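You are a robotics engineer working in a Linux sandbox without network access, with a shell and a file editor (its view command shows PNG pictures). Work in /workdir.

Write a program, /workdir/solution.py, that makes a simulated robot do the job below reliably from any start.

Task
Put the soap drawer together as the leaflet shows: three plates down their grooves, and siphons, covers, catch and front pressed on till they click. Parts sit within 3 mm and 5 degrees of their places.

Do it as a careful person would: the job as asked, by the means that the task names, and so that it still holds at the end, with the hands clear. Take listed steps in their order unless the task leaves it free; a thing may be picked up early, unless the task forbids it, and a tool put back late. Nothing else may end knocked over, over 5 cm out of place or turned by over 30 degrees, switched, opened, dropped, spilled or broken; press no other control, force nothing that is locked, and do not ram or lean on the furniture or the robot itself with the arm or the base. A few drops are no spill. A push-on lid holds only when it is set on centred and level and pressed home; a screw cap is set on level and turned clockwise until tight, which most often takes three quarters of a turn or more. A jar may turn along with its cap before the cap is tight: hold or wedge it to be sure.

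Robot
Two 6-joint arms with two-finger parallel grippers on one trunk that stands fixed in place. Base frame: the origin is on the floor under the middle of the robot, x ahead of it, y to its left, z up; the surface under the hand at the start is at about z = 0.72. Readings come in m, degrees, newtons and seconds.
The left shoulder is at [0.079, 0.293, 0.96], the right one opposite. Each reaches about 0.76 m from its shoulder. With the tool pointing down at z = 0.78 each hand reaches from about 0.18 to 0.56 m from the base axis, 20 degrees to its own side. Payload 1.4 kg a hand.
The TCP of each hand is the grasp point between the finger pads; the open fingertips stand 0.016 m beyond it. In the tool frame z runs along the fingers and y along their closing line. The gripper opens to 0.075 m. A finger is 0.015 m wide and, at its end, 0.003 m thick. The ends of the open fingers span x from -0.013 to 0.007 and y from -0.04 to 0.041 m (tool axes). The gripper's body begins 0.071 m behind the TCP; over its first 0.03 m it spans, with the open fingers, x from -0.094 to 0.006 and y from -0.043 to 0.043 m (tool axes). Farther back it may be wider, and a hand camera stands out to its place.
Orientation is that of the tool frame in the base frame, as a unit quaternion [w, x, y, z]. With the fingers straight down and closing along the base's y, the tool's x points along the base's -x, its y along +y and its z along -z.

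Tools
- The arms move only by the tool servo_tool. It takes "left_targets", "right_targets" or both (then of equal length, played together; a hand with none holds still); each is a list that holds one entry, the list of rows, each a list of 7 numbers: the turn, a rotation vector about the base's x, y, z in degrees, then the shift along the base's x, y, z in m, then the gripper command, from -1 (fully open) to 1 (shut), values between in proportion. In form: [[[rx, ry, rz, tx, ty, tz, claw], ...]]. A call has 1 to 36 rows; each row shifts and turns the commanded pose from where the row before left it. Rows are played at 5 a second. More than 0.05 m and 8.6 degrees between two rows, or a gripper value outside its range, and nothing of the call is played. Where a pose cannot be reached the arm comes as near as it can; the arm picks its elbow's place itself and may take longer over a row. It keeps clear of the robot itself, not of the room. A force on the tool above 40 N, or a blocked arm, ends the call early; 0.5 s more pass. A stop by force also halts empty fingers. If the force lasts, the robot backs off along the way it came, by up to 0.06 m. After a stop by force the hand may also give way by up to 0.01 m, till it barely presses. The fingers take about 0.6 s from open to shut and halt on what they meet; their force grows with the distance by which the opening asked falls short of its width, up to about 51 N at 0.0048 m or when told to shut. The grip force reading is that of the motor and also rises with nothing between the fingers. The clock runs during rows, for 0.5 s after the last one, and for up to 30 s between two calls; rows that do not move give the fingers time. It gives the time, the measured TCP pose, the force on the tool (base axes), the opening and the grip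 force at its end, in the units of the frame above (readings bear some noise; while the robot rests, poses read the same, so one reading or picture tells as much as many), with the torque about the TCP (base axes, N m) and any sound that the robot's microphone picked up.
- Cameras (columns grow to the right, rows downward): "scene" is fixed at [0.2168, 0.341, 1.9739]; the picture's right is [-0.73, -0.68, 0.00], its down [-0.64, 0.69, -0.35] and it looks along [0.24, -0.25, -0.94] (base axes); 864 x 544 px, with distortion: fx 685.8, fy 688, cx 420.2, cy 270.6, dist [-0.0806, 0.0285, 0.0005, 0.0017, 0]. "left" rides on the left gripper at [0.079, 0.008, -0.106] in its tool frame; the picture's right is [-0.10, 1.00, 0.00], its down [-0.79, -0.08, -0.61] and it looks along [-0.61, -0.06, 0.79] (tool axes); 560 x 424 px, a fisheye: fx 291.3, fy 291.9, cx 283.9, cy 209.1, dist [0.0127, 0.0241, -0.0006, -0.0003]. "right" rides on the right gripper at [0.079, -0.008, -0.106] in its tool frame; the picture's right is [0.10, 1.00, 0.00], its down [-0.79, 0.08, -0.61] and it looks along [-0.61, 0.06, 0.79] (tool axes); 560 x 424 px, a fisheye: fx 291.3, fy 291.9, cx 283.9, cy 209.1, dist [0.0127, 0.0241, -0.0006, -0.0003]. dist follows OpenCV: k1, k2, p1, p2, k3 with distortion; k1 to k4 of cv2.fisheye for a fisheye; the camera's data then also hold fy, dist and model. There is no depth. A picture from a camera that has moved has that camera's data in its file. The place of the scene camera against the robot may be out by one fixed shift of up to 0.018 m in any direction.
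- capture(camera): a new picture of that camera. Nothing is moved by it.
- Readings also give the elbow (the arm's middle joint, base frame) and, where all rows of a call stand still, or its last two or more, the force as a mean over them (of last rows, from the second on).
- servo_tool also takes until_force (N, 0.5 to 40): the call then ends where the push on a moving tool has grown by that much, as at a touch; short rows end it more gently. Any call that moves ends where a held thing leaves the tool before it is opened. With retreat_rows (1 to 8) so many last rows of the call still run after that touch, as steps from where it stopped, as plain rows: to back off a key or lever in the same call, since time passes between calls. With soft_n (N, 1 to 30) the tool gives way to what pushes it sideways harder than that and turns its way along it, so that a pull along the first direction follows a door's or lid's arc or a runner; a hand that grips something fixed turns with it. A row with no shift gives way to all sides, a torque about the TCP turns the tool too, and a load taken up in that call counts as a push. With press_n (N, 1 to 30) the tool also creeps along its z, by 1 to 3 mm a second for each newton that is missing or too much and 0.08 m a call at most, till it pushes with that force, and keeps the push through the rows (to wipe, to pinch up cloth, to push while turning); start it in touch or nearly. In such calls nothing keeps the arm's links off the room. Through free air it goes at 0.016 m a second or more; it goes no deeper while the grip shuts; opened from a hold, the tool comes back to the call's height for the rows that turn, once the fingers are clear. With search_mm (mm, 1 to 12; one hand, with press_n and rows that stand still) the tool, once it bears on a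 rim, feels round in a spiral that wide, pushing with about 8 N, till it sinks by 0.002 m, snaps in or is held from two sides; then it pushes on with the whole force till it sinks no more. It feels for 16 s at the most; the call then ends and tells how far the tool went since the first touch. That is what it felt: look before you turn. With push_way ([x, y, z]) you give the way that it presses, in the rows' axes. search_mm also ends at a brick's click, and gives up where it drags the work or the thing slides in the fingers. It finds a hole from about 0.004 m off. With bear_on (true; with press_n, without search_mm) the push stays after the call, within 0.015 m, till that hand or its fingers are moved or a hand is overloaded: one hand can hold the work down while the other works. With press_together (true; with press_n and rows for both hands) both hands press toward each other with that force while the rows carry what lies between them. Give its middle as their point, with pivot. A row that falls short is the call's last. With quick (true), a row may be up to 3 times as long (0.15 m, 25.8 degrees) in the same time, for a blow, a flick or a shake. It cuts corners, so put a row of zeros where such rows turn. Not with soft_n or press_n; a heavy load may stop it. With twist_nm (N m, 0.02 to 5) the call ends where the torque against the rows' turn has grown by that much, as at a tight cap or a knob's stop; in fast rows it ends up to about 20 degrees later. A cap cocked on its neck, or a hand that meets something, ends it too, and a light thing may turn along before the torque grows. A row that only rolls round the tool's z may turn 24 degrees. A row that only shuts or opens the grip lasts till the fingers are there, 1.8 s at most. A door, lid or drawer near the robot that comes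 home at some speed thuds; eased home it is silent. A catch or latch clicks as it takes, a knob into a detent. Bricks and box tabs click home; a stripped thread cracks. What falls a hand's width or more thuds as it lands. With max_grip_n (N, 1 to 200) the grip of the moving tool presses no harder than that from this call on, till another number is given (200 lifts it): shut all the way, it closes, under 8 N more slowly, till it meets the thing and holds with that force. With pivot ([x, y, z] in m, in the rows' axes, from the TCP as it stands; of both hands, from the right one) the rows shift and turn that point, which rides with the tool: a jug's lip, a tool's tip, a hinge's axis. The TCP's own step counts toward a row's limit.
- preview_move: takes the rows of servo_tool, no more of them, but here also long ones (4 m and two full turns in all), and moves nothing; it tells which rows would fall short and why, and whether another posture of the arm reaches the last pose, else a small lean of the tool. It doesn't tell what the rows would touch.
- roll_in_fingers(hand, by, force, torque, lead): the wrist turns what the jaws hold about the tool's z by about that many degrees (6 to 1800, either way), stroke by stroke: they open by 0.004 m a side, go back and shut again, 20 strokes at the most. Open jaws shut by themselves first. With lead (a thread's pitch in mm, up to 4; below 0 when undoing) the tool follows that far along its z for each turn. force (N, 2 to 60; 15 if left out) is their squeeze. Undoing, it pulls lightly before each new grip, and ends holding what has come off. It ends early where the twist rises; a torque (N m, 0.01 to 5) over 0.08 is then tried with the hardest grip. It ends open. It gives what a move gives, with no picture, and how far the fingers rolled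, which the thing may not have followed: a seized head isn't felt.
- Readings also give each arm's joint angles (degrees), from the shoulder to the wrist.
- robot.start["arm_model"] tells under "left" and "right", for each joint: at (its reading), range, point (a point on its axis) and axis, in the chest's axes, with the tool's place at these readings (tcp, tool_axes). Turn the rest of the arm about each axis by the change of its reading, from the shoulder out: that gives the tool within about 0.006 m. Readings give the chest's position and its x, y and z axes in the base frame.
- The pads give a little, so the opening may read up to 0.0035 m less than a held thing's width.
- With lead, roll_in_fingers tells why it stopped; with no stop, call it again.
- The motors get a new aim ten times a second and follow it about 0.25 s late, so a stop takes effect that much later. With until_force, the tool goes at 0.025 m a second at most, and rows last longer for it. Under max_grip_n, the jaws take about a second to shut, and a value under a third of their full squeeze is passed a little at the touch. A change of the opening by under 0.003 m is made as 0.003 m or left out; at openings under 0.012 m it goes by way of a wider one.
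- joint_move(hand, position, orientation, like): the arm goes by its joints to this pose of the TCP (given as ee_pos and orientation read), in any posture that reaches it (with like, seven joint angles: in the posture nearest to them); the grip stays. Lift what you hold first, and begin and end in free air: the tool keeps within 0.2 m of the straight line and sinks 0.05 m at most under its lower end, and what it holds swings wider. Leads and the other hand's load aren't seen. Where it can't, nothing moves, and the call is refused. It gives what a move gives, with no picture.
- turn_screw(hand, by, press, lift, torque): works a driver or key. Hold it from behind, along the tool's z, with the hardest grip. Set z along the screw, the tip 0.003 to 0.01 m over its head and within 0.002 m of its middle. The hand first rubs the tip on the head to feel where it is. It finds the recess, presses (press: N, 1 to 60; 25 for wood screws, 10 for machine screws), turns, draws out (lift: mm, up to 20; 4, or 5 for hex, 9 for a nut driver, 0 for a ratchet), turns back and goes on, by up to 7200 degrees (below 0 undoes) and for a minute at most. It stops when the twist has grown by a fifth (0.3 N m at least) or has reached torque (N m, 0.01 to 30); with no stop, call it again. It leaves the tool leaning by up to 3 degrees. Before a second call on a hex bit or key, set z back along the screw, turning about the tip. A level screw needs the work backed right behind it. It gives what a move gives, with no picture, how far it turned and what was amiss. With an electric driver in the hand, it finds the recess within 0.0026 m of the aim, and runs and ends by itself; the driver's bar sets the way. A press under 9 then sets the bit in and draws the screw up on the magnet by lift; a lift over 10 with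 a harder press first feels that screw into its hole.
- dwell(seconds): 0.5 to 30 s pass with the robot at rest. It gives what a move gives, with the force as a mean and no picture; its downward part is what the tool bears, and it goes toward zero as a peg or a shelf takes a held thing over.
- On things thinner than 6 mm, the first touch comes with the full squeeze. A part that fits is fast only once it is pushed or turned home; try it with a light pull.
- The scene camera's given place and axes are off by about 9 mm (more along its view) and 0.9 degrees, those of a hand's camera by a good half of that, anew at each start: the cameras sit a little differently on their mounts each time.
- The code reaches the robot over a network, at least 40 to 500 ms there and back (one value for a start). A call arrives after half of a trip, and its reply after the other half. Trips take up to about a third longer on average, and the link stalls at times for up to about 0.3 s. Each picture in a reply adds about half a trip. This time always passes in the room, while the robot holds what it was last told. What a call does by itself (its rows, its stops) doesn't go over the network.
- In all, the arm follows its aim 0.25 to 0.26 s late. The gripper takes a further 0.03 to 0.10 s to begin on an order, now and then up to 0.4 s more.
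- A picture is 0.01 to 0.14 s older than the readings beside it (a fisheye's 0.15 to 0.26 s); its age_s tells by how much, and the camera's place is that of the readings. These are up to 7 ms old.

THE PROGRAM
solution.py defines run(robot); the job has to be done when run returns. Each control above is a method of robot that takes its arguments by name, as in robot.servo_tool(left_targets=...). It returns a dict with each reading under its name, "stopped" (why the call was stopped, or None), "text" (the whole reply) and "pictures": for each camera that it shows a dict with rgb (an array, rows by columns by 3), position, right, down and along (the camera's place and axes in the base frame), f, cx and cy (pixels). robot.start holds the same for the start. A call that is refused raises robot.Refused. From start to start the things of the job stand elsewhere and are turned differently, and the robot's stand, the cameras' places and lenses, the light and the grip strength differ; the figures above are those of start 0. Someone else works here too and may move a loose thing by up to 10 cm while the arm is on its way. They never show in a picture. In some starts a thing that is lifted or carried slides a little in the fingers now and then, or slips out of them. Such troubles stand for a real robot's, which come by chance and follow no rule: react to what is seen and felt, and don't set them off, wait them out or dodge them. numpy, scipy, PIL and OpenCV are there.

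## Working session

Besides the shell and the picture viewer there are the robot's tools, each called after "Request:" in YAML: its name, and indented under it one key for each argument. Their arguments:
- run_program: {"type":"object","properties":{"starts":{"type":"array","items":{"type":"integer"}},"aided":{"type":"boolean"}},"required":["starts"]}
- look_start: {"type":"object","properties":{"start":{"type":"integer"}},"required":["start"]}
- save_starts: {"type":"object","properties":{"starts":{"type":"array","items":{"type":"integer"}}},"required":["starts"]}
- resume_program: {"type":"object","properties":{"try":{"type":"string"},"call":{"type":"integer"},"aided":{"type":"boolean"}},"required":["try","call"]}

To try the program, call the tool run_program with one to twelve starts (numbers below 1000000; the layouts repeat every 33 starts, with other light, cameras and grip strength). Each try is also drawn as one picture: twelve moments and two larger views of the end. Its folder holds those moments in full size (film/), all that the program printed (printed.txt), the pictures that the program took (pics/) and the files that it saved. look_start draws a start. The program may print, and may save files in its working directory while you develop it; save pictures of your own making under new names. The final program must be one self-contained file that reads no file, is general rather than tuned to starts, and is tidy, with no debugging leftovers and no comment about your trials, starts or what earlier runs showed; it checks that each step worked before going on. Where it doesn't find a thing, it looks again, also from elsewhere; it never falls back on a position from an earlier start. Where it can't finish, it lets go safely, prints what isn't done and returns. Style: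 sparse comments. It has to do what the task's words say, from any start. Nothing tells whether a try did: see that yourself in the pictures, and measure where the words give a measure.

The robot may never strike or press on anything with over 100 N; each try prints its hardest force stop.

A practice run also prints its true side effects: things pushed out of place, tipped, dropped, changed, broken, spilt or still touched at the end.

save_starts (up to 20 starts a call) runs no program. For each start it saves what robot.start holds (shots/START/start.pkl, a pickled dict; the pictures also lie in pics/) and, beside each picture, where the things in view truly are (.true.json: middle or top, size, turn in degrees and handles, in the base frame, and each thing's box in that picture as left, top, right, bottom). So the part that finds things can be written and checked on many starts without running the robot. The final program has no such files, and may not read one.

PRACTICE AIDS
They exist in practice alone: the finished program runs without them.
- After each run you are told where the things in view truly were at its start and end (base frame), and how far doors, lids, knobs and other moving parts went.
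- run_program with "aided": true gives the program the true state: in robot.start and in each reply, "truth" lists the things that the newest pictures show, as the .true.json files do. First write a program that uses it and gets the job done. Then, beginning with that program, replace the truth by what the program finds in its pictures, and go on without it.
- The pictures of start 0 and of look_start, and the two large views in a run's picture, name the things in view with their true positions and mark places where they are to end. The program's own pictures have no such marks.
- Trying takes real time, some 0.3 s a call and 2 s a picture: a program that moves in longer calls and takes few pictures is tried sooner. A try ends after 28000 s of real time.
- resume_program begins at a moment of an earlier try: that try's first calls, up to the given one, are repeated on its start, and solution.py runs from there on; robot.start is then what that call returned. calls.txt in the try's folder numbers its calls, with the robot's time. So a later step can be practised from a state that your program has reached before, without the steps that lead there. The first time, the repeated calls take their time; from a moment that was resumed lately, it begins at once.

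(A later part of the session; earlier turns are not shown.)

```bash
cd /workdir && ls && wc -l src/*.py exp/dbg.py
```

```text
exp
pics
runs
shots
solution.py
src
src_old
start0
tmp
tools
  120 src/a_geom.py
   54 src/b_kin.py
   74 src/c_shape.py
   45 src/d_parts.py
   60 src/e_view.py
  168 src/f_fit.py
  250 src/g_arm.py
   77 src/h_kit.py
  230 src/i_bench.py
  266 src/j_plan.py
  349 src/k_job.py
   76 exp/dbg.py
 1769 total
```

```bash
cd /workdir && cat src/k_job.py
```

```text
class Hands:
    """The moves that the job is made of. Each checks itself, and raises Trouble if it didn't work."""

    def __init__(self, robot):
        self.link = Link(robot)
        self.bench = Bench(self.link)
        self.planner = Planner(self.bench)
        self.arms, self.parts, self.drawer = self.link.arms, self.bench.parts, self.bench.drawer

    def travel(self, arm, goal, insist=True):
        planner = self.planner
        way = planner.way(arm, goal, planner.obstacles() + planner.rival(arm))
        if way is None and insist:
            self.rest(arm.other)
            way = planner.way(arm, goal, planner.obstacles() + planner.rival(arm))
        if way is None:
            raise Trouble(f'the {arm.name} hand has no clear way')
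        if not arm.play(arm.route(way)):
            raise Trouble(f'the {arm.name} arm was stopped on its way')

    def rest(self, arm):
        goal = pose(rot(EZ, 50 * arm.side) @ DOWN, (0.22, 0.54 * arm.side, 0.94))
        if gap(arm.T, goal)[0] > 0.05:
            self.travel(arm, goal, insist=False)

    def make_room(self, arm, tools):
        if self.planner.free(arm, np.array(tools), self.planner.rival(arm), floor=0).min() < 0.03:
            self.rest(arm.other)

    def observe(self, arm, points, distance, **wishes):
        goal = self.planner.vantage(arm, points, distance, **wishes)
        if goal is not None:
            self.travel(arm, goal, insist=False)

    def two_views(self, arm, points, distance, lowest=0):
        views, across = [], None
        for _ in range(2):
            self.observe(arm, points, distance, across=across, lowest=lowest)
            views += self.bench.look(arm)[0]
            across = points.mean(0) - views[-1].T[:3, 3]
        return views

    def post_lookout(self, arm, part, place, tools):
        """Sends the free hand to where it sees a part enter its seat, across the working hand's own line of sight."""
        width = opening_for(arm.width, LEAVING)
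        ahead = [body for T in tools for body in arm.hand(Frame(T), width) + arm.limbs(T) + [Body('berth', BERTH, None, T)]]
        points = apply(place, part.shape.points[::len(part.shape.points) // 24])
        arm.other.set_opening(WIDE)
        self.observe(arm.other, points, 0.14 + part.shape.radius, across=points.mean(0) - (tools[0] @ arm.camera)[:3, 3], avoid=ahead)

    def watch(self, part, *arms):
        if part.parent in self.arms and part.parent.width < 0.4 * part.parent.grip:
            raise Trouble(f'the {part.name} has slipped out')
        self.bench.look(*arms, at=part)
        if part.astray:
            raise Trouble(f'the {part.name} is not where it should be')

    def approach(self, arm, part, grasp):
        self.make_room(arm, [part.T @ grasp.pose, part.T @ grasp.pose @ BACK])
        arm.set_opening(self.planner.opening(arm, part, grasp))
        self.travel(arm, part.T @ grasp.pose @ BACK)

    def grasp(self, arm, part, grasp, *helpers):
        """Brings the open fingers round a part by sight and shuts them."""
        for move, near in ((BACK, 0.003), (np.eye(4), 0.0015)):
            for turn in range(4):
                self.watch(part, arm, *helpers)
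                distance, angle = gap(arm.T, part.T @ grasp.pose @ move)
                if turn == 3 or (distance < near * (1 + turn / 3) and angle < 2.5):
                    break
                arm.nudge(part.T @ grasp.pose @ move, 0.85)
            if move is BACK:
                arm.nudge(part.T @ grasp.pose, step=0.007)
        miss = twist_between(np.eye(4), inv(arm.T) @ part.T @ grasp.pose)
        arm.set_opening(0)
        if not -0.004 < arm.width - grasp.width < 0.003 or arm.width < 0.0005:
            arm.set_opening(opening_for(grasp.width, LEAVING))
            raise Trouble(f'the {arm.name} hand has no hold on the {part.name}')
        part.parent, part.local = arm, nudged(np.eye(4), miss * [0, 1, 0, 1, 0, 1]) @ inv(grasp.pose)
        part.cov, part.grip_cost, arm.grip = doubt(0.1, 0.1), grasp.cost, arm.width
        part.loosen(1.5, [1, 0.5, 1], PADS)

    def pick(self, part, step):
        arm, grasp, part.T = step
        self.approach(arm, part, grasp)
        inside = part is not self.drawer and self.drawer.distance(part.middle[None] * [1, 1, 0] + EZ * TABLE)[0] < 0.01
        self.grasp(arm, part, grasp)
        part.came_from = part.T
        arm.nudge(shifted(arm.T, EZ * (0.065 if inside else 0.03)), step=0.007)
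        self.watch(part, arm)

    def release(self, part, support, place):
        """Lets go of a part, which should then come to rest at this place."""
        arm, part.parent = part.parent, support
        part.T = place
        arm.set_opening(opening_for(arm.width, LEAVING))
        arm.nudge(arm.T @ BACK, step=0.007)
        arm.touched = True

    def put_down(self, part, place):
        arm = part.parent
        self.make_room(arm, [place @ inv(part.local)])
        self.travel(arm, shifted(place, EZ * 0.025) @ inv(part.local))
        self.bench.look(arm, at=part)
        arm.nudge(shifted(place, EZ * 0.006) @ inv(part.local))
        arm.lower(0.016)
        self.release(part, None, pose(rot(EZ, heading(part.T @ inv(place))) @ place[:3, :3], (*part.T[:2, 3], place[2, 3])))
        part.cov = doubt([0.05, 0.05, 2], [3, 3, 0.1])
        self.watch(part, arm)

    def hand_over(self, part, step):
        giver, (taker, grasp, place) = part.parent, step
        self.make_room(giver, [place @ inv(part.local)])
        self.travel(giver, place @ inv(part.local))
        self.watch(part, giver)
        taker.set_opening(opening_for(grasp.width))
        self.travel(taker, part.T @ grasp.pose @ BACK, insist=False)
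        self.grasp(taker, part, grasp, giver)
        giver.set_opening(opening_for(giver.width))
        giver.nudge(giver.T @ BACK @ BACK, step=0.01)
        taker.touched = True
        self.watch(part, taker, giver)

    def seat(self, part, shift=0):
        T = self.drawer.T @ shifted(part.seat, shift)
        return T @ pose(rot(EZ, heading(inv(T) @ part.T))) if part.shape is SIPHON else T

    def offset(self, part, shift=0):
        """How far a part is beside its seat and above it, and by how many degrees it is askew."""
        if self.drawer.astray:
            raise Trouble('the drawer has moved')
        seat = self.seat(part, shift)
        x, y, z = apply(inv(seat), part.T[:3, 3])
        return np.hypot(x, y), z, gap(seat, part.T)[1]

    def align(self, arm, part, shift):
        unloaded = arm.force[2]
        for turn in range(7):
            self.watch(part, arm, arm.other)
            beside, above, askew = self.offset(part, shift)
            if (beside < 0.0005 + 0.0001 * turn and askew < 1 + 0.2 * turn and above < 0.004) or arm.force[2] > unloaded + 12:
                break
            arm.nudge(self.seat(part, shift) @ inv(part.local), 1 if above > 0.008 else 0.6)

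    def sink(self, arm, part, aim, low):
        """Lowers an aligned part, at first by a little, and tells whether it has gone in."""
        travel = part.kind.travel
        for height in sorted({travel - 0.007, max(travel - 0.016, low), low}, reverse=True):
            arm.nudge(self.seat(part, aim + EZ * height) @ inv(part.local))
            arm.touched = True
            self.watch(part, arm, arm.other)
            beside, above, askew = self.offset(part)
            if above > height + 0.004 or beside > 0.0025 or askew > 4:
                return above < max(travel - 0.012, 0.004) and beside < 0.0025 and askew < 4
        return True

    def insert(self, part, step):
        arm, grasp, place = step
        travel, low, clicks = part.kind.travel, place[2, 3] - self.seat(part)[2, 3], self.link.clicks
        seated, entry = place @ grasp.pose, shifted(place, EZ * (travel - low))
        hover = shifted(entry @ grasp.pose, EZ * 0.02)
        self.make_room(arm, [seated, hover, seated @ BACK])
        self.travel(arm, hover)
        self.post_lookout(arm, part, blend(entry, place, 0.15), [entry @ grasp.pose, seated @ BACK])
        for attempt in range(7):
            aim = self.planner.random.normal(0, 0.0002 * attempt, 3) * [1, 1, 0]
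            self.align(arm, part, aim + EZ * (travel + 0.004))
            aligned = arm.order
            if self.sink(arm, part, aim, low) or self.link.clicks > clicks:
                break
            arm.steer(shifted(aligned, EZ * 0.004), 0.005)
        else:
            raise Trouble(f'the {part.name} does not go in')
        part.clicked |= self.link.clicks > clicks
        if low < 0.001 and self.planner.lean(arm, arm.T) < 0.5:
            self.press(arm, part)
        self.leave(arm, part)

    def press(self, arm, part):
        """Pushes harder and harder till the part clicks."""
        clicks, order = self.link.clicks, arm.order
        for newtons in range(5, 46, 5):
            if part.clicked or arm.force[2] > 34 or not arm.push(order, -EZ * newtons):
                break
            part.clicked |= self.link.clicks > clicks
        arm.steer(order, 0.005)
        part.clicked |= self.link.clicks > clicks

    def leave(self, arm, part):
        if arm.force[2] > 6:
            arm.steer(shifted(arm.order, EZ * min(arm.force[2], 20) / 3000))
        self.release(part, self.drawer, self.seat(part))
        part.cov = doubt(0.5, [0.3, 0.3, 1.5])
        self.bench.look(arm, arm.other, at=part)

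    def press_anew(self, part):
        """Takes a part that sits on its seat from above, and presses it home."""
        options = [(*self.planner.insertions(arm, part, part.kind.grasps, pressing=True), arm) for arm in self.arms]
        cost, places, arm = min(options, key=lambda option: option[0].min())
        if np.isinf(cost.min()):
            raise Trouble(f'no hand can press the {part.name}')
        grasp, place = part.kind.grasp(cost.argmin()), places[cost.argmin()]
        part.T = part.T @ inv(self.seat(part)) @ place
        self.approach(arm, part, grasp)
        self.post_lookout(arm, part, place, [place @ grasp.pose])
        self.grasp(arm, part, grasp, arm.other)
        self.press(arm, part)
        self.leave(arm, part)


class Job(Hands):
    def survey(self):
        bench = self.bench
        for arm in self.arms:
            for x, y in ((0.29, 0.28), (0.3, 0.15), (0.28, 0.4)):
                self.travel(arm, pose(rot(EY, 22) @ DOWN, (x, y * arm.side, 0.81)))
                if arm.calibrate():
                    break
            self.rest(arm)
        views = [bench.overview()]
        if not bench.locate(self.drawer, views):
            raise Trouble('the drawer is not in sight')
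        for arm in self.arms:
            self.observe(arm, apply(self.drawer.T, box(-0.1, 0.1, -0.07, 0.07, 0.05, 0.05)), 0.3, lowest=0.86)
            arm.gain = white_balance(self.link.picture(arm.name))
            views += bench.look(arm)[0]
            views += self.two_views(arm, apply(bench.board.T, box(-0.12, 0.02, 0.02 * arm.side, 0.28 * arm.side, 0.05, 0.05)), 0.26, 0.85)
            self.rest(arm)
        bench.recentre(views)
        for part in self.parts:
            bench.locate(part, views)

    def find(self, things):
        """Looks for things that are missing: from above, and then with the hands from all round."""
        bench, free = self.bench, [arm for arm in self.arms if not self.bench.held(arm)]
        for arm in free:
            self.rest(arm)
        for thing in set(things) - {self.drawer}:
            thing.local = None
        view = bench.overview()
        things = [thing for thing in things if not bench.locate(thing, [view])]
        for arm, (x, y) in itertools.product(free, ((0.32, 0.03), (0.35, 0.3), (0.55, 0.1), (0.55, 0.35))):
            if things:
                views = self.two_views(arm, box(-0.07, 0.07, -0.07, 0.07, 0, 0) + [x, y * arm.side, 0.74], 0.25, 0.84)
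                things = [thing for thing in things if not (bench.locate(thing, views) or bench.locate(thing, views[::-1]))]
                self.rest(arm)

    def inspect(self, part):
        """Settles from close by how a part lies."""
        middle = part.middle
        if any(np.less(gap(part.T, rack.T), (0.006, 10)).all() for rack in self.bench.racks):
            return
        arm = self.arms[int(middle[1] < 0)]
        self.rest(arm.other)
        arm.set_opening(WIDE)
        views = self.two_views(arm, apply(part.T, part.shape.points[::len(part.shape.points) // 12]), 0.12 + part.shape.radius, 0.79)
        found = self.bench.search(part, part.kind.rests, middle, views)
        part.local, part.cov, part.astray = found and found[1], doubt(0.5, 0.5), False
        if not found:
            raise Trouble(f'the {part.name} has left its place')
        if self.seated(part):
            part.attach(self.drawer)

    def seated(self, part):
        beside, above, askew = self.offset(part)
        return not part.astray and beside < 0.0025 and above < (0.0025 if part.clicked else 0.01) and askew < 4

    def move_drawer(self, places):
        if self.drawer.parent is None:
            pick, put = self.planner.removal(self.drawer, places)
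            self.pick(self.drawer, pick)
            places = [put.place]
        self.put_down(self.drawer, places[0])

    def assemble(self, part):
        missing = [p for p in self.parts if p.parent is None and (p.astray and p.local is not None or p is part and p.local is None)]
        if missing:
            self.find(missing)
        if part.local is None:
            raise Trouble(f'the {part.name} is not in sight')
        if part.parent is None:
            self.inspect(part)
        for _ in range(6):
            if part.parent is not self.drawer:
                steps = self.planner.plan(part)
                if steps is None:
                    if part.parent:
                        self.put_down(part, self.planner.parking(part))
                    raise Trouble(f'no way was found to bring the {part.name} to its place')
                (self.pick if part.parent is None else self.hand_over if len(steps) > 1 else self.insert)(part, steps[0])
        for _ in range(2):
            if not part.clicked and self.seated(part):
                self.press_anew(part)
        if not self.seated(part):
            part.attach(None)
            part.astray = False
            raise Trouble(f'the {part.name} does not sit right')

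    def recover(self):
        """Gets the hands clear and takes stock of what they hold and of the drawer."""
        bench = self.bench
        for arm in self.arms:
            load = bench.held(arm)
            if load and arm.width < 0.4 * arm.grip:
                load.attach(None)
                load.astray = True
        for arm in sorted(self.arms, key=lambda arm: bench.held(arm) is not None):
            if self.planner.free(arm, arm.T, self.planner.obstacles() + self.planner.rival(arm)) < 0.015:
                arm.line(shifted(arm.T, EZ * 0.05) if bench.held(arm) else arm.T @ BACK)
        if self.drawer.local is not None and self.drawer.parent is None:
            self.find([self.drawer])
        for load in filter(None, map(bench.held, self.arms)):
            if load.astray and load is not self.drawer:
                self.put_down(load, self.planner.parking(load))

    def attempt(self, step, *arguments):
        for tries in range(8):
            try:
                if tries:
                    self.recover()
                return step(*arguments)
            except Trouble as trouble:
                last = trouble
        raise last

    def work(self):
        self.attempt(self.survey)
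        self.attempt(lambda: self.move_drawer(self.planner.workplaces()))
        home = self.drawer.came_from
        for part in self.parts:
            self.attempt(self.assemble, part)
        self.attempt(self.move_drawer, [pose(rot(EZ, heading(home)), (*home[:2, 3], BOARD_TOP))])

    def stand_back(self):
        for load in filter(None, map(self.bench.held, self.arms)):
            self.put_down(load, self.planner.parking(load))
        for arm in self.arms:
            self.rest(arm)


def run(robot):
    job = Job(robot)
    for stage in (job.work, lambda: job.attempt(job.stand_back)):
        try:
            stage()
        except Trouble as trouble:
            print(f'Stopped: {trouble}.')
    undone = [part.name for part in job.parts if part.parent is not job.drawer or not part.clicked]
    print('Not done: ' + ', '.join(undone) if undone else 'The soap drawer is put together.')
```

```bash
cd /workdir && cat src/a_geom.py src/b_kin.py src/c_shape.py src/d_parts.py src/e_view.py
```

```text
import itertools
from collections import namedtuple

import cv2
import numpy as np
from scipy.linalg import block_diag
from scipy.optimize import least_squares
from scipy.spatial import ConvexHull
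from scipy.spatial.transform import Rotation

EX, EY, EZ = np.eye(3)


def unit(v):
    v = np.asarray(v, float)
    return v / np.maximum(np.linalg.norm(v, axis=-1, keepdims=True), 1e-12)


def rot(axis, degrees):
    return Rotation.from_rotvec(np.multiply.outer(np.radians(degrees), unit(axis))).as_matrix()


def exp_rot(v):
    return Rotation.from_rotvec(v).as_matrix()


def log_rot(R):
    return Rotation.from_matrix(R).as_rotvec()


def facing(z):
    """Axes whose third points this way."""
    z = unit(z)
    x = unit(np.cross(np.eye(3)[np.abs(z).argmin()], z))
    return np.stack([x, np.cross(z, x), z], 1)


def pose(R=np.eye(3), p=(0, 0, 0)):
    R, p = np.asarray(R, float), np.asarray(p, float)
    T = np.zeros(np.broadcast_shapes(R.shape[:-2], p.shape[:-1]) + (4, 4))
    T[..., :3, :3], T[..., :3, 3], T[..., 3, 3] = R, p, 1
    return T


def inv(T):
    Rt = np.swapaxes(T[..., :3, :3], -1, -2)
    return pose(Rt, -(Rt @ T[..., :3, 3:])[..., 0])


def apply(T, points):
    """Points (n, 3) or (3,) through one pose or a stack of poses."""
    points = np.asarray(points, float)
    if points.ndim == 1:
        return T[..., :3, :3] @ points + T[..., :3, 3]
    return points @ np.swapaxes(T[..., :3, :3], -1, -2) + T[..., None, :3, 3]


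def shifted(T, by):
    return pose(T[..., :3, :3], T[..., :3, 3] + by)


def gap(A, B):
    """Distance (m) and angle (degrees) between poses."""
    trace = np.einsum('...ij,...ij->...', A[..., :3, :3], B[..., :3, :3])
    return np.linalg.norm(A[..., :3, 3] - B[..., :3, 3], axis=-1), np.degrees(np.arccos(np.clip((trace - 1) / 2, -1, 1)))


def heading(T):
    return np.degrees(np.arctan2(T[1, 0], T[0, 0]))


def blend(A, B, s):
    turn = log_rot(B[:3, :3] @ A[:3, :3].T)
    return pose(exp_rot(np.multiply.outer(s, turn)) @ A[:3, :3], A[:3, 3] + np.multiply.outer(s, B[:3, 3] - A[:3, 3]))


def wrap(degrees):
    return (degrees + 180) % 360 - 180


def nudged(T, twist):
    return pose(exp_rot(twist[:3]) @ T[:3, :3], T[:3, 3] + twist[3:])


def twist_between(A, B):
    return np.r_[log_rot(B[:3, :3] @ A[:3, :3].T), B[:3, 3] - A[:3, 3]]


def doubt(degrees, millimetres):
    """The covariance of a twist, from its spreads."""
    return np.diag(np.r_[np.radians(degrees) * np.ones(3), np.ones(3) * millimetres / 1000] ** 2)


class Frame:
    """A pose with its covariance, both against the frame that it rides on, if any."""

    def __init__(self, local=None, parent=None):
        self.local, self.parent, self.cov = local, parent, doubt(0.1, 0.1)

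    @property
    def T(self):
        return self.local if self.parent is None else self.parent.T @ self.local

    @T.setter
    def T(self, T):
        self.local = T if self.parent is None else inv(self.parent.T) @ T

    def attach(self, parent):
        T, self.parent = self.T, parent
        self.T = T

    def loosen(self, degrees, millimetres, centre=None):
        """Adds doubt, for turns about a point of the parent frame."""
        lever = np.eye(6)
        if centre is not None:
            lever[3:, :3] = np.cross(np.eye(3), self.local[:3, 3] - centre).T
        self.cov = self.cov + lever @ doubt(degrees, millimetres) @ lever.T

    def chain(self):
        return [self] + (self.parent.chain() if self.parent else [])
class Kinematics:
    """Closed-form kinematics of one arm: a turning base, three parallel hinges and a two-axis wrist."""

    def __init__(self, model, chest):
        keep = [0, 1, 3, 4, 5, 6]
        self.at = np.array(model['at'])[keep]
        self.range = np.array(model['range'])[keep]
        self.point = np.array(model['point'])[keep] + chest
        self.axis = unit(np.array(model['axis'])[keep])
        self.tool = pose(Rotation.from_matrix(np.array(model['tool_axes']).T).as_matrix(), np.array(model['tcp']) + chest)
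        P, A = self.point, self.axis
        wrist = P[4] + A[4] * ((P[5] - P[4]) @ A[4])
        self.wrist = apply(inv(self.tool), wrist)
        self.shoulder = np.linalg.norm((P[1] - P[0])[:2]), P[1][2]
        self.links = [np.linalg.norm(b - a) for a, b in ((P[1], P[2]), (P[2], P[3]), (P[3], wrist))]
        self.zero = self._angles(self.tool)[0]
        self.sign = np.sign(wrap(self._angles(self.forward(self.at + 1))[0] - self.zero))

    def forward(self, q):
        T = np.eye(4)
        for point, axis, turn in zip(self.point, self.axis, np.moveaxis(q - self.at, -1, 0)):
            R = rot(axis, turn)
            T = T @ pose(R, point - R @ point)
        return T @ self.tool

    def _angles(self, T):
        upper, fore, short = self.links
        x, z = T[..., :3, 0], T[..., :3, 2]
        wrist = apply(T, self.wrist)
        out = unit((wrist - self.point[0]) * [1, 1, 0])
        side = np.cross(EZ, out)
        dot = lambda a, b: (a * b).sum(-1)
        link = unit(z - side * dot(z, side)[..., None])
        hinge = wrist - short * link
        r, h = dot(hinge - self.point[0], out) - self.shoulder[0], hinge[..., 2] - self.shoulder[1]
        d = np.hypot(r, h)
        lift = np.arctan2(h, r) + np.arccos(np.clip((upper ** 2 + d ** 2 - fore ** 2) / (2 * upper * d), -1, 1))
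        bend = np.arccos(np.clip((d ** 2 - upper ** 2 - fore ** 2) / (2 * upper * fore), -1, 1))
        pitch = np.arctan2(dot(link, out), -link[..., 2])
        pin = np.cross(side, link)
        angles = np.stack([np.arctan2(out[..., 1], out[..., 0]), lift, bend, pitch - lift + bend,
                           np.arcsin(np.clip(dot(z, side), -1, 1)), np.arctan2(dot(np.cross(pin, x), z), dot(pin, x))], -1)
        elbow = (self.point[0] * [1, 1, 0] + out * (self.shoulder[0] + upper * np.cos(lift))[..., None]
                 + EZ * (self.shoulder[1] + upper * np.sin(lift))[..., None])
        return np.degrees(angles), upper + fore - d, np.stack([elbow, hinge, wrist], -2)

    def solve(self, T, offset=np.zeros(6)):
        """Joint angles, room to the nearest limit (degrees, below 0 if out of reach) and the arm's bends."""
        angles, slack, bends = self._angles(T)
        middle = self.range.mean(1)
        q = middle + wrap(self.at + self.sign * (angles - self.zero) - middle)
        room = np.minimum(q - offset - self.range[:, 0], self.range[:, 1] - q + offset).min(-1)
        bend = angles[..., 2] - max(0, self.sign[2] * offset[2])
        return q, np.minimum(room, np.where(slack > 0, bend, 1000 * slack) - 10), bends
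def box(x0, x1, y0, y1, z0, z1):
    return np.array(list(itertools.product((x0, x1), (y0, y1), (z0, z1))), float)


def rounded(x0, x1, y0, y1, z0, z1, radius):
    core = box(x0 + radius, x1 - radius, y0 + radius, y1 - radius, z0 + radius, z1 - radius)
    bulges = np.full((3, 3), 0.27) + 0.73 * np.eye(3), np.full((3, 3), 0.73) - 0.46 * np.eye(3)
    return np.vstack([core + radius * np.sign(core - core.mean(0)) * b for b in np.vstack(bulges)])


def cylinder(radius, z0, z1, x=0, y=0, sides=24):
    a = np.arange(sides) * 2 * np.pi / sides
    return np.array([(x + radius * np.cos(t), y + radius * np.sin(t), z) for z in (z0, z1) for t in a])


def prism(outline, y0, y1):
    return np.array([(x, y, z) for y in (y0, y1) for x, z in outline], float)


class Shape:
    """A union of convex pieces, given by their corners in millimetres, with points along its edges."""

    def __init__(self, pieces, step=2.0, holes=()):
        self.pieces = [np.asarray(p, float) / 1000 for p in pieces]
        self.corners = np.vstack(self.pieces)
        self.low, self.high = self.corners.min(0), self.corners.max(0)
        self.middle, self.radius = (self.low + self.high) / 2, np.linalg.norm(self.high - self.low) / 2
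        planes, rows, count = [], [], 0
        for piece in self.pieces:
            hull = ConvexHull(piece)
            planes.append(np.unique(hull.equations.round(7), axis=0))
            for f, (simplex, others) in enumerate(zip(hull.simplices, hull.neighbors)):
                for k, g in enumerate(others):
                    m, n = hull.equations[f, :3], hull.equations[g, :3]
                    if f < g and m @ n < 0.9999:
                        i, j = np.delete(simplex, k)
                        if np.cross(m, n) @ (piece[j] - piece[i]) < 0:
                            i, j = j, i
                        parts = max(1, round(np.linalg.norm(piece[j] - piece[i]) * 1000 / step))
                        rows += [(count + i, count + j, (s + 0.5) / parts, *m, *n) for s in range(parts)]
            count += len(piece)
        self.planes = np.vstack(planes).astype(np.float32)
        self.first = np.cumsum([0] + [len(p) for p in planes[:-1]])
        rows = np.array(rows)
        a, b, m, n = self.corners[rows[:, 0].astype(int)], self.corners[rows[:, 1].astype(int)], rows[:, 3:6], rows[:, 6:9]
        points, along = a + rows[:, 2:3] * (b - a), unit(b - a)
        probes = (m + 0.3 * np.cross(m, along), n - 0.3 * np.cross(n, along), unit(m + n))
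        free = np.all([self.distance(points + 1e-4 * p) > 0 for p in probes], axis=0)
        self.points, self.along, self.faces = points[free], along[free], np.stack([m, n], 1)[free]
        self.solid = len(self.points)
        out = cylinder(1, 0, 0, sides=36)[:36]
        self.holes = [(radius * out + [x, 0, z]) / 1000 for x, z, radius in holes]
        for hole in self.holes:
            self.points = np.vstack([self.points, hole])
            self.along = np.vstack([self.along, np.cross(EZ, -out)])
            self.faces = np.vstack([self.faces, np.stack([0 * out + EZ, -out], 1)])

    def distance(self, points):
        heights = self.planes[:, :3] @ points.T.astype(np.float32) + self.planes[:, 3:]
        return np.min([h.max(0) for h in np.split(heights, self.first[1:])], axis=0)

    def hit(self, origin, rays):
        """The multiple of each ray at which it first enters the shape."""
        out = np.full(len(rays), np.inf)
        way = self.middle - origin
        ahead = rays @ way
        near = np.maximum(ahead, 0) ** 2 > (way @ way - self.radius ** 2) * (rays * rays).sum(1)
        if near.any():
            rate = self.planes[:, :3] @ rays[near].T.astype(np.float32) + np.float32(1e-12)
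            t = -(self.planes[:, :3] @ origin.astype(np.float32) + self.planes[:, 3])[:, None] / rate
            enter = np.array([e.max(0) for e in np.split(np.where(rate < 0, t, 0), self.first[1:])])
            leave = np.array([e.min(0) for e in np.split(np.where(rate > 0, t, 1e9), self.first[1:])])
            out[near] = np.where(enter < leave, enter, np.inf).min(0)
        return out
def drawer_pieces():
    pieces = [box(-95, 95, -66, 66, 0, 3), box(-1.5, 1.5, -66, -9, 0, 48), box(95, 115, 13, 41, 0, 36),
              np.vstack([box(102.7, 109.3, 21.8, 32.2, 36, 48), box(104.4, 107.6, 23.5, 30.5, 36, 50)])]
    pieces += [box(-95, 95, y - 1.5, y + 1.5, 0, 48) for y in (-64.5, -9.5, 64.5)]
    pieces += [box(x - 1.5, x + 1.5, -66, 66, 0, 48) for x in (-93.5, 93.5)]
    pieces += [np.vstack([cylinder(5, 0, 36, x, -37), cylinder(3.6, 0, 37.5, x, -37)]) for x in POSTS]
    for x, s, y in itertools.product(GROOVES, (-1, 1), (-8, 58)):
        pieces.append(prism([(x + s * d, z) for d, z in ((1.9, 0), (5.5, 0), (5.5, 46), (4.6, 46), (1.9, 43.3))], y, y + 5))
    for y in (-42, 42):
        pieces += [box(-102, -99, y - 8, y + 8, 0, 43), box(-102, -95, y - 2.5, y + 2.5, 0, 43)]
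    return pieces


def front_pieces():
    pieces = [rounded(-4.8, 5, -76, 76, 0, 68, 2), rounded(-16.7, -12.5, -40, 40, 0, 24, 1.2), box(-16, -4.8, -40, 40, 0, 5)]
    for y, s in itertools.product((-42, 42), (-1, 1)):
        pieces += [box(5, 12, y + 9 * s, y + 12 * s, 0, 46), box(9, 12, y + 3.6 * s, y + 12 * s, 0, 46)]
    return pieces


def plate_shape(gap, legs):
    pieces = [box(-1.6, 1.6, -35, 35, gap, 44), rounded(-2.4, 2.4, -13.8, 13.8, 43, 64, 1)]
    return Shape(pieces + [box(-1.6, 1.6, y - half, y + half, 0, gap + 1) for y, half in legs])


# Millimetres. Every part's axes are those of the drawer once it is home: x to the back, y to the left, z up.
GROOVES, POSTS = (-34, 18, 70), (-26.5, 66.5)
DRAWER = Shape(drawer_pieces(), 3)
BOARD = Shape([box(-156, 156, -326, 326, 0.2, 0.5)], 8)
PLATE = plate_shape(0, [])
GATE = plate_shape(5.4, [(-31, 4), (31, 4)])
COMB = plate_shape(34, [(-31, 4), (31, 4)] + [(y, 1.6) for y in range(-21, 22, 7)])
COVER = Shape([box(-45.8, 45.8, -27.5, 27.5, 5.7, 9), rounded(-3.9, 1.1, -13, 13, 7, 25, 1)]
              + [np.vstack([box(-44, 44, 23 * s, 25.8 * s, 2.5, 5.7), box(-44, 44, 23 * s, 24 * s, 0, 5.7)]) for s in (-1, 1)],
              holes=[(20, 9, 10), (-24, 9, 13)])
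SIPHON = Shape([np.vstack([cylinder(8.55, 0, 55.2), cylinder(7, 0, 57)]),
                np.vstack([cylinder(13.1, 33.6, 34.8), cylinder(8, 32.2, 36.2)])], 1.5)
CATCH = Shape([prism([(7.45, 0), (-7.45, 0), (-7.45, 31.2), (-4, 31.2), (7.45, 21.6)], -9.45, 9.45)], 1)
FRONT = Shape(front_pieces(), 2.5)
RACK = Shape([box(2.3 * s, 8.5 * s, -38, 38, 0, 12) for s in (-1, 1)], 4)
PEG = Shape([cylinder(4.6, 0, 13.5)])
RACKS, PEGS = ((-72, -150), (-72, -262), (-15, -205)), ((-10, 140), (-10, 202))
SLAB = Shape([box(-160, 160, -330, 330, -50, 0)], 100)
LEAFLET = Shape([box(185, 400, -300, 300, 0, 280)], 100)
LAUNDRY = Shape([box(-130, 200, -650, -385, 0, 100)], 100)
def white_balance(picture):
    """Gains that take out a camera's colour cast, judged by the green of the board."""
    small = cv2.resize(np.asarray(picture['rgb'], np.float32), None, fx=0.25, fy=0.25, interpolation=cv2.INTER_AREA)
    h, s, v = np.moveaxis(cv2.cvtColor(small, cv2.COLOR_RGB2HSV), -1, 0)
    green = small[(h > 75) & (h < 150) & (s > 0.2) & (s < 0.5) & (v > 20) & (v < 140)]
    if len(green) < 150:
        return np.ones(3)
    return np.clip(np.array([0.7, 1, 0.765]) / np.median(green / green[:, 1:2], axis=0), 0.75, 1.35)


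class View(Frame):
    """One picture, its lens and the camera's pose."""

    def __init__(self, picture, gain=1):
        self.rgb = np.float32(gain) * np.asarray(picture['rgb'], np.float32)
        self.size = np.array(self.rgb.shape[1::-1])
        self.focal = np.array([picture['f'], picture.get('fy', picture['f'])])
        self.centre = np.array([picture['cx'], picture['cy']])
        self.dist = np.array(picture.get('dist', np.zeros(5)), float)
        self.fisheye = picture.get('model') == 'fisheye'
        axes = np.stack([picture['right'], picture['down'], picture['along']], 1)
        super().__init__(pose(Rotation.from_matrix(axes).as_matrix(), picture['position']))
        self.robot = []

    def lens(self, p):
        k = self.dist
        if self.fisheye:
            r = np.maximum(np.hypot(p[..., 0], p[..., 1]), 1e-9)
            t = np.minimum(np.arctan2(r, p[..., 2]), 1.7)
            s = t * t
            xy = p[..., :2] * (t * (1 + s * (k[0] + s * (k[1] + s * (k[2] + s * k[3])))) / r)[..., None]
        else:
            x, y = np.moveaxis(p[..., :2] / np.maximum(p[..., 2:], 1e-3), -1, 0)
            s = x * x + y * y
            g = 1 + s * (k[0] + s * (k[1] + s * k[4]))
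            xy = np.stack([x * g + 2 * k[2] * x * y + k[3] * (s + 2 * x * x),
                           y * g + k[2] * (s + 2 * y * y) + 2 * k[3] * x * y], -1)
        return xy * self.focal + self.centre

    def project(self, points):
        T = self.T
        return self.lens((points - T[:3, 3]) @ T[:3, :3])

    def rays(self, pixels):
        xy = ((np.asarray(pixels, float) - self.centre) / self.focal).reshape(-1, 1, 2)
        xy = (cv2.fisheye if self.fisheye else cv2).undistortPoints(xy, np.eye(3), self.dist).reshape(-1, 2)
        return unit(np.c_[xy, np.ones(len(xy))]) @ self.T[:3, :3].T

    def on_level(self, pixels, z):
        rays = self.rays(pixels)
        return self.T[:3, 3] + rays * ((z - self.T[2, 3]) / np.minimum(rays[:, 2:], -1e-3))

    def inside(self, pixels, border=3):
        return ((pixels >= border) & (pixels <= self.size - 1 - border)).all(-1)


def sample(image, pixels):
    grid = pixels.reshape(len(pixels), -1, 2).astype(np.float32)
    values = cv2.remap(image, grid, None, cv2.INTER_LINEAR, borderMode=cv2.BORDER_REPLICATE)
    return values.reshape(pixels.shape[:-1] + image.shape[2:])
```

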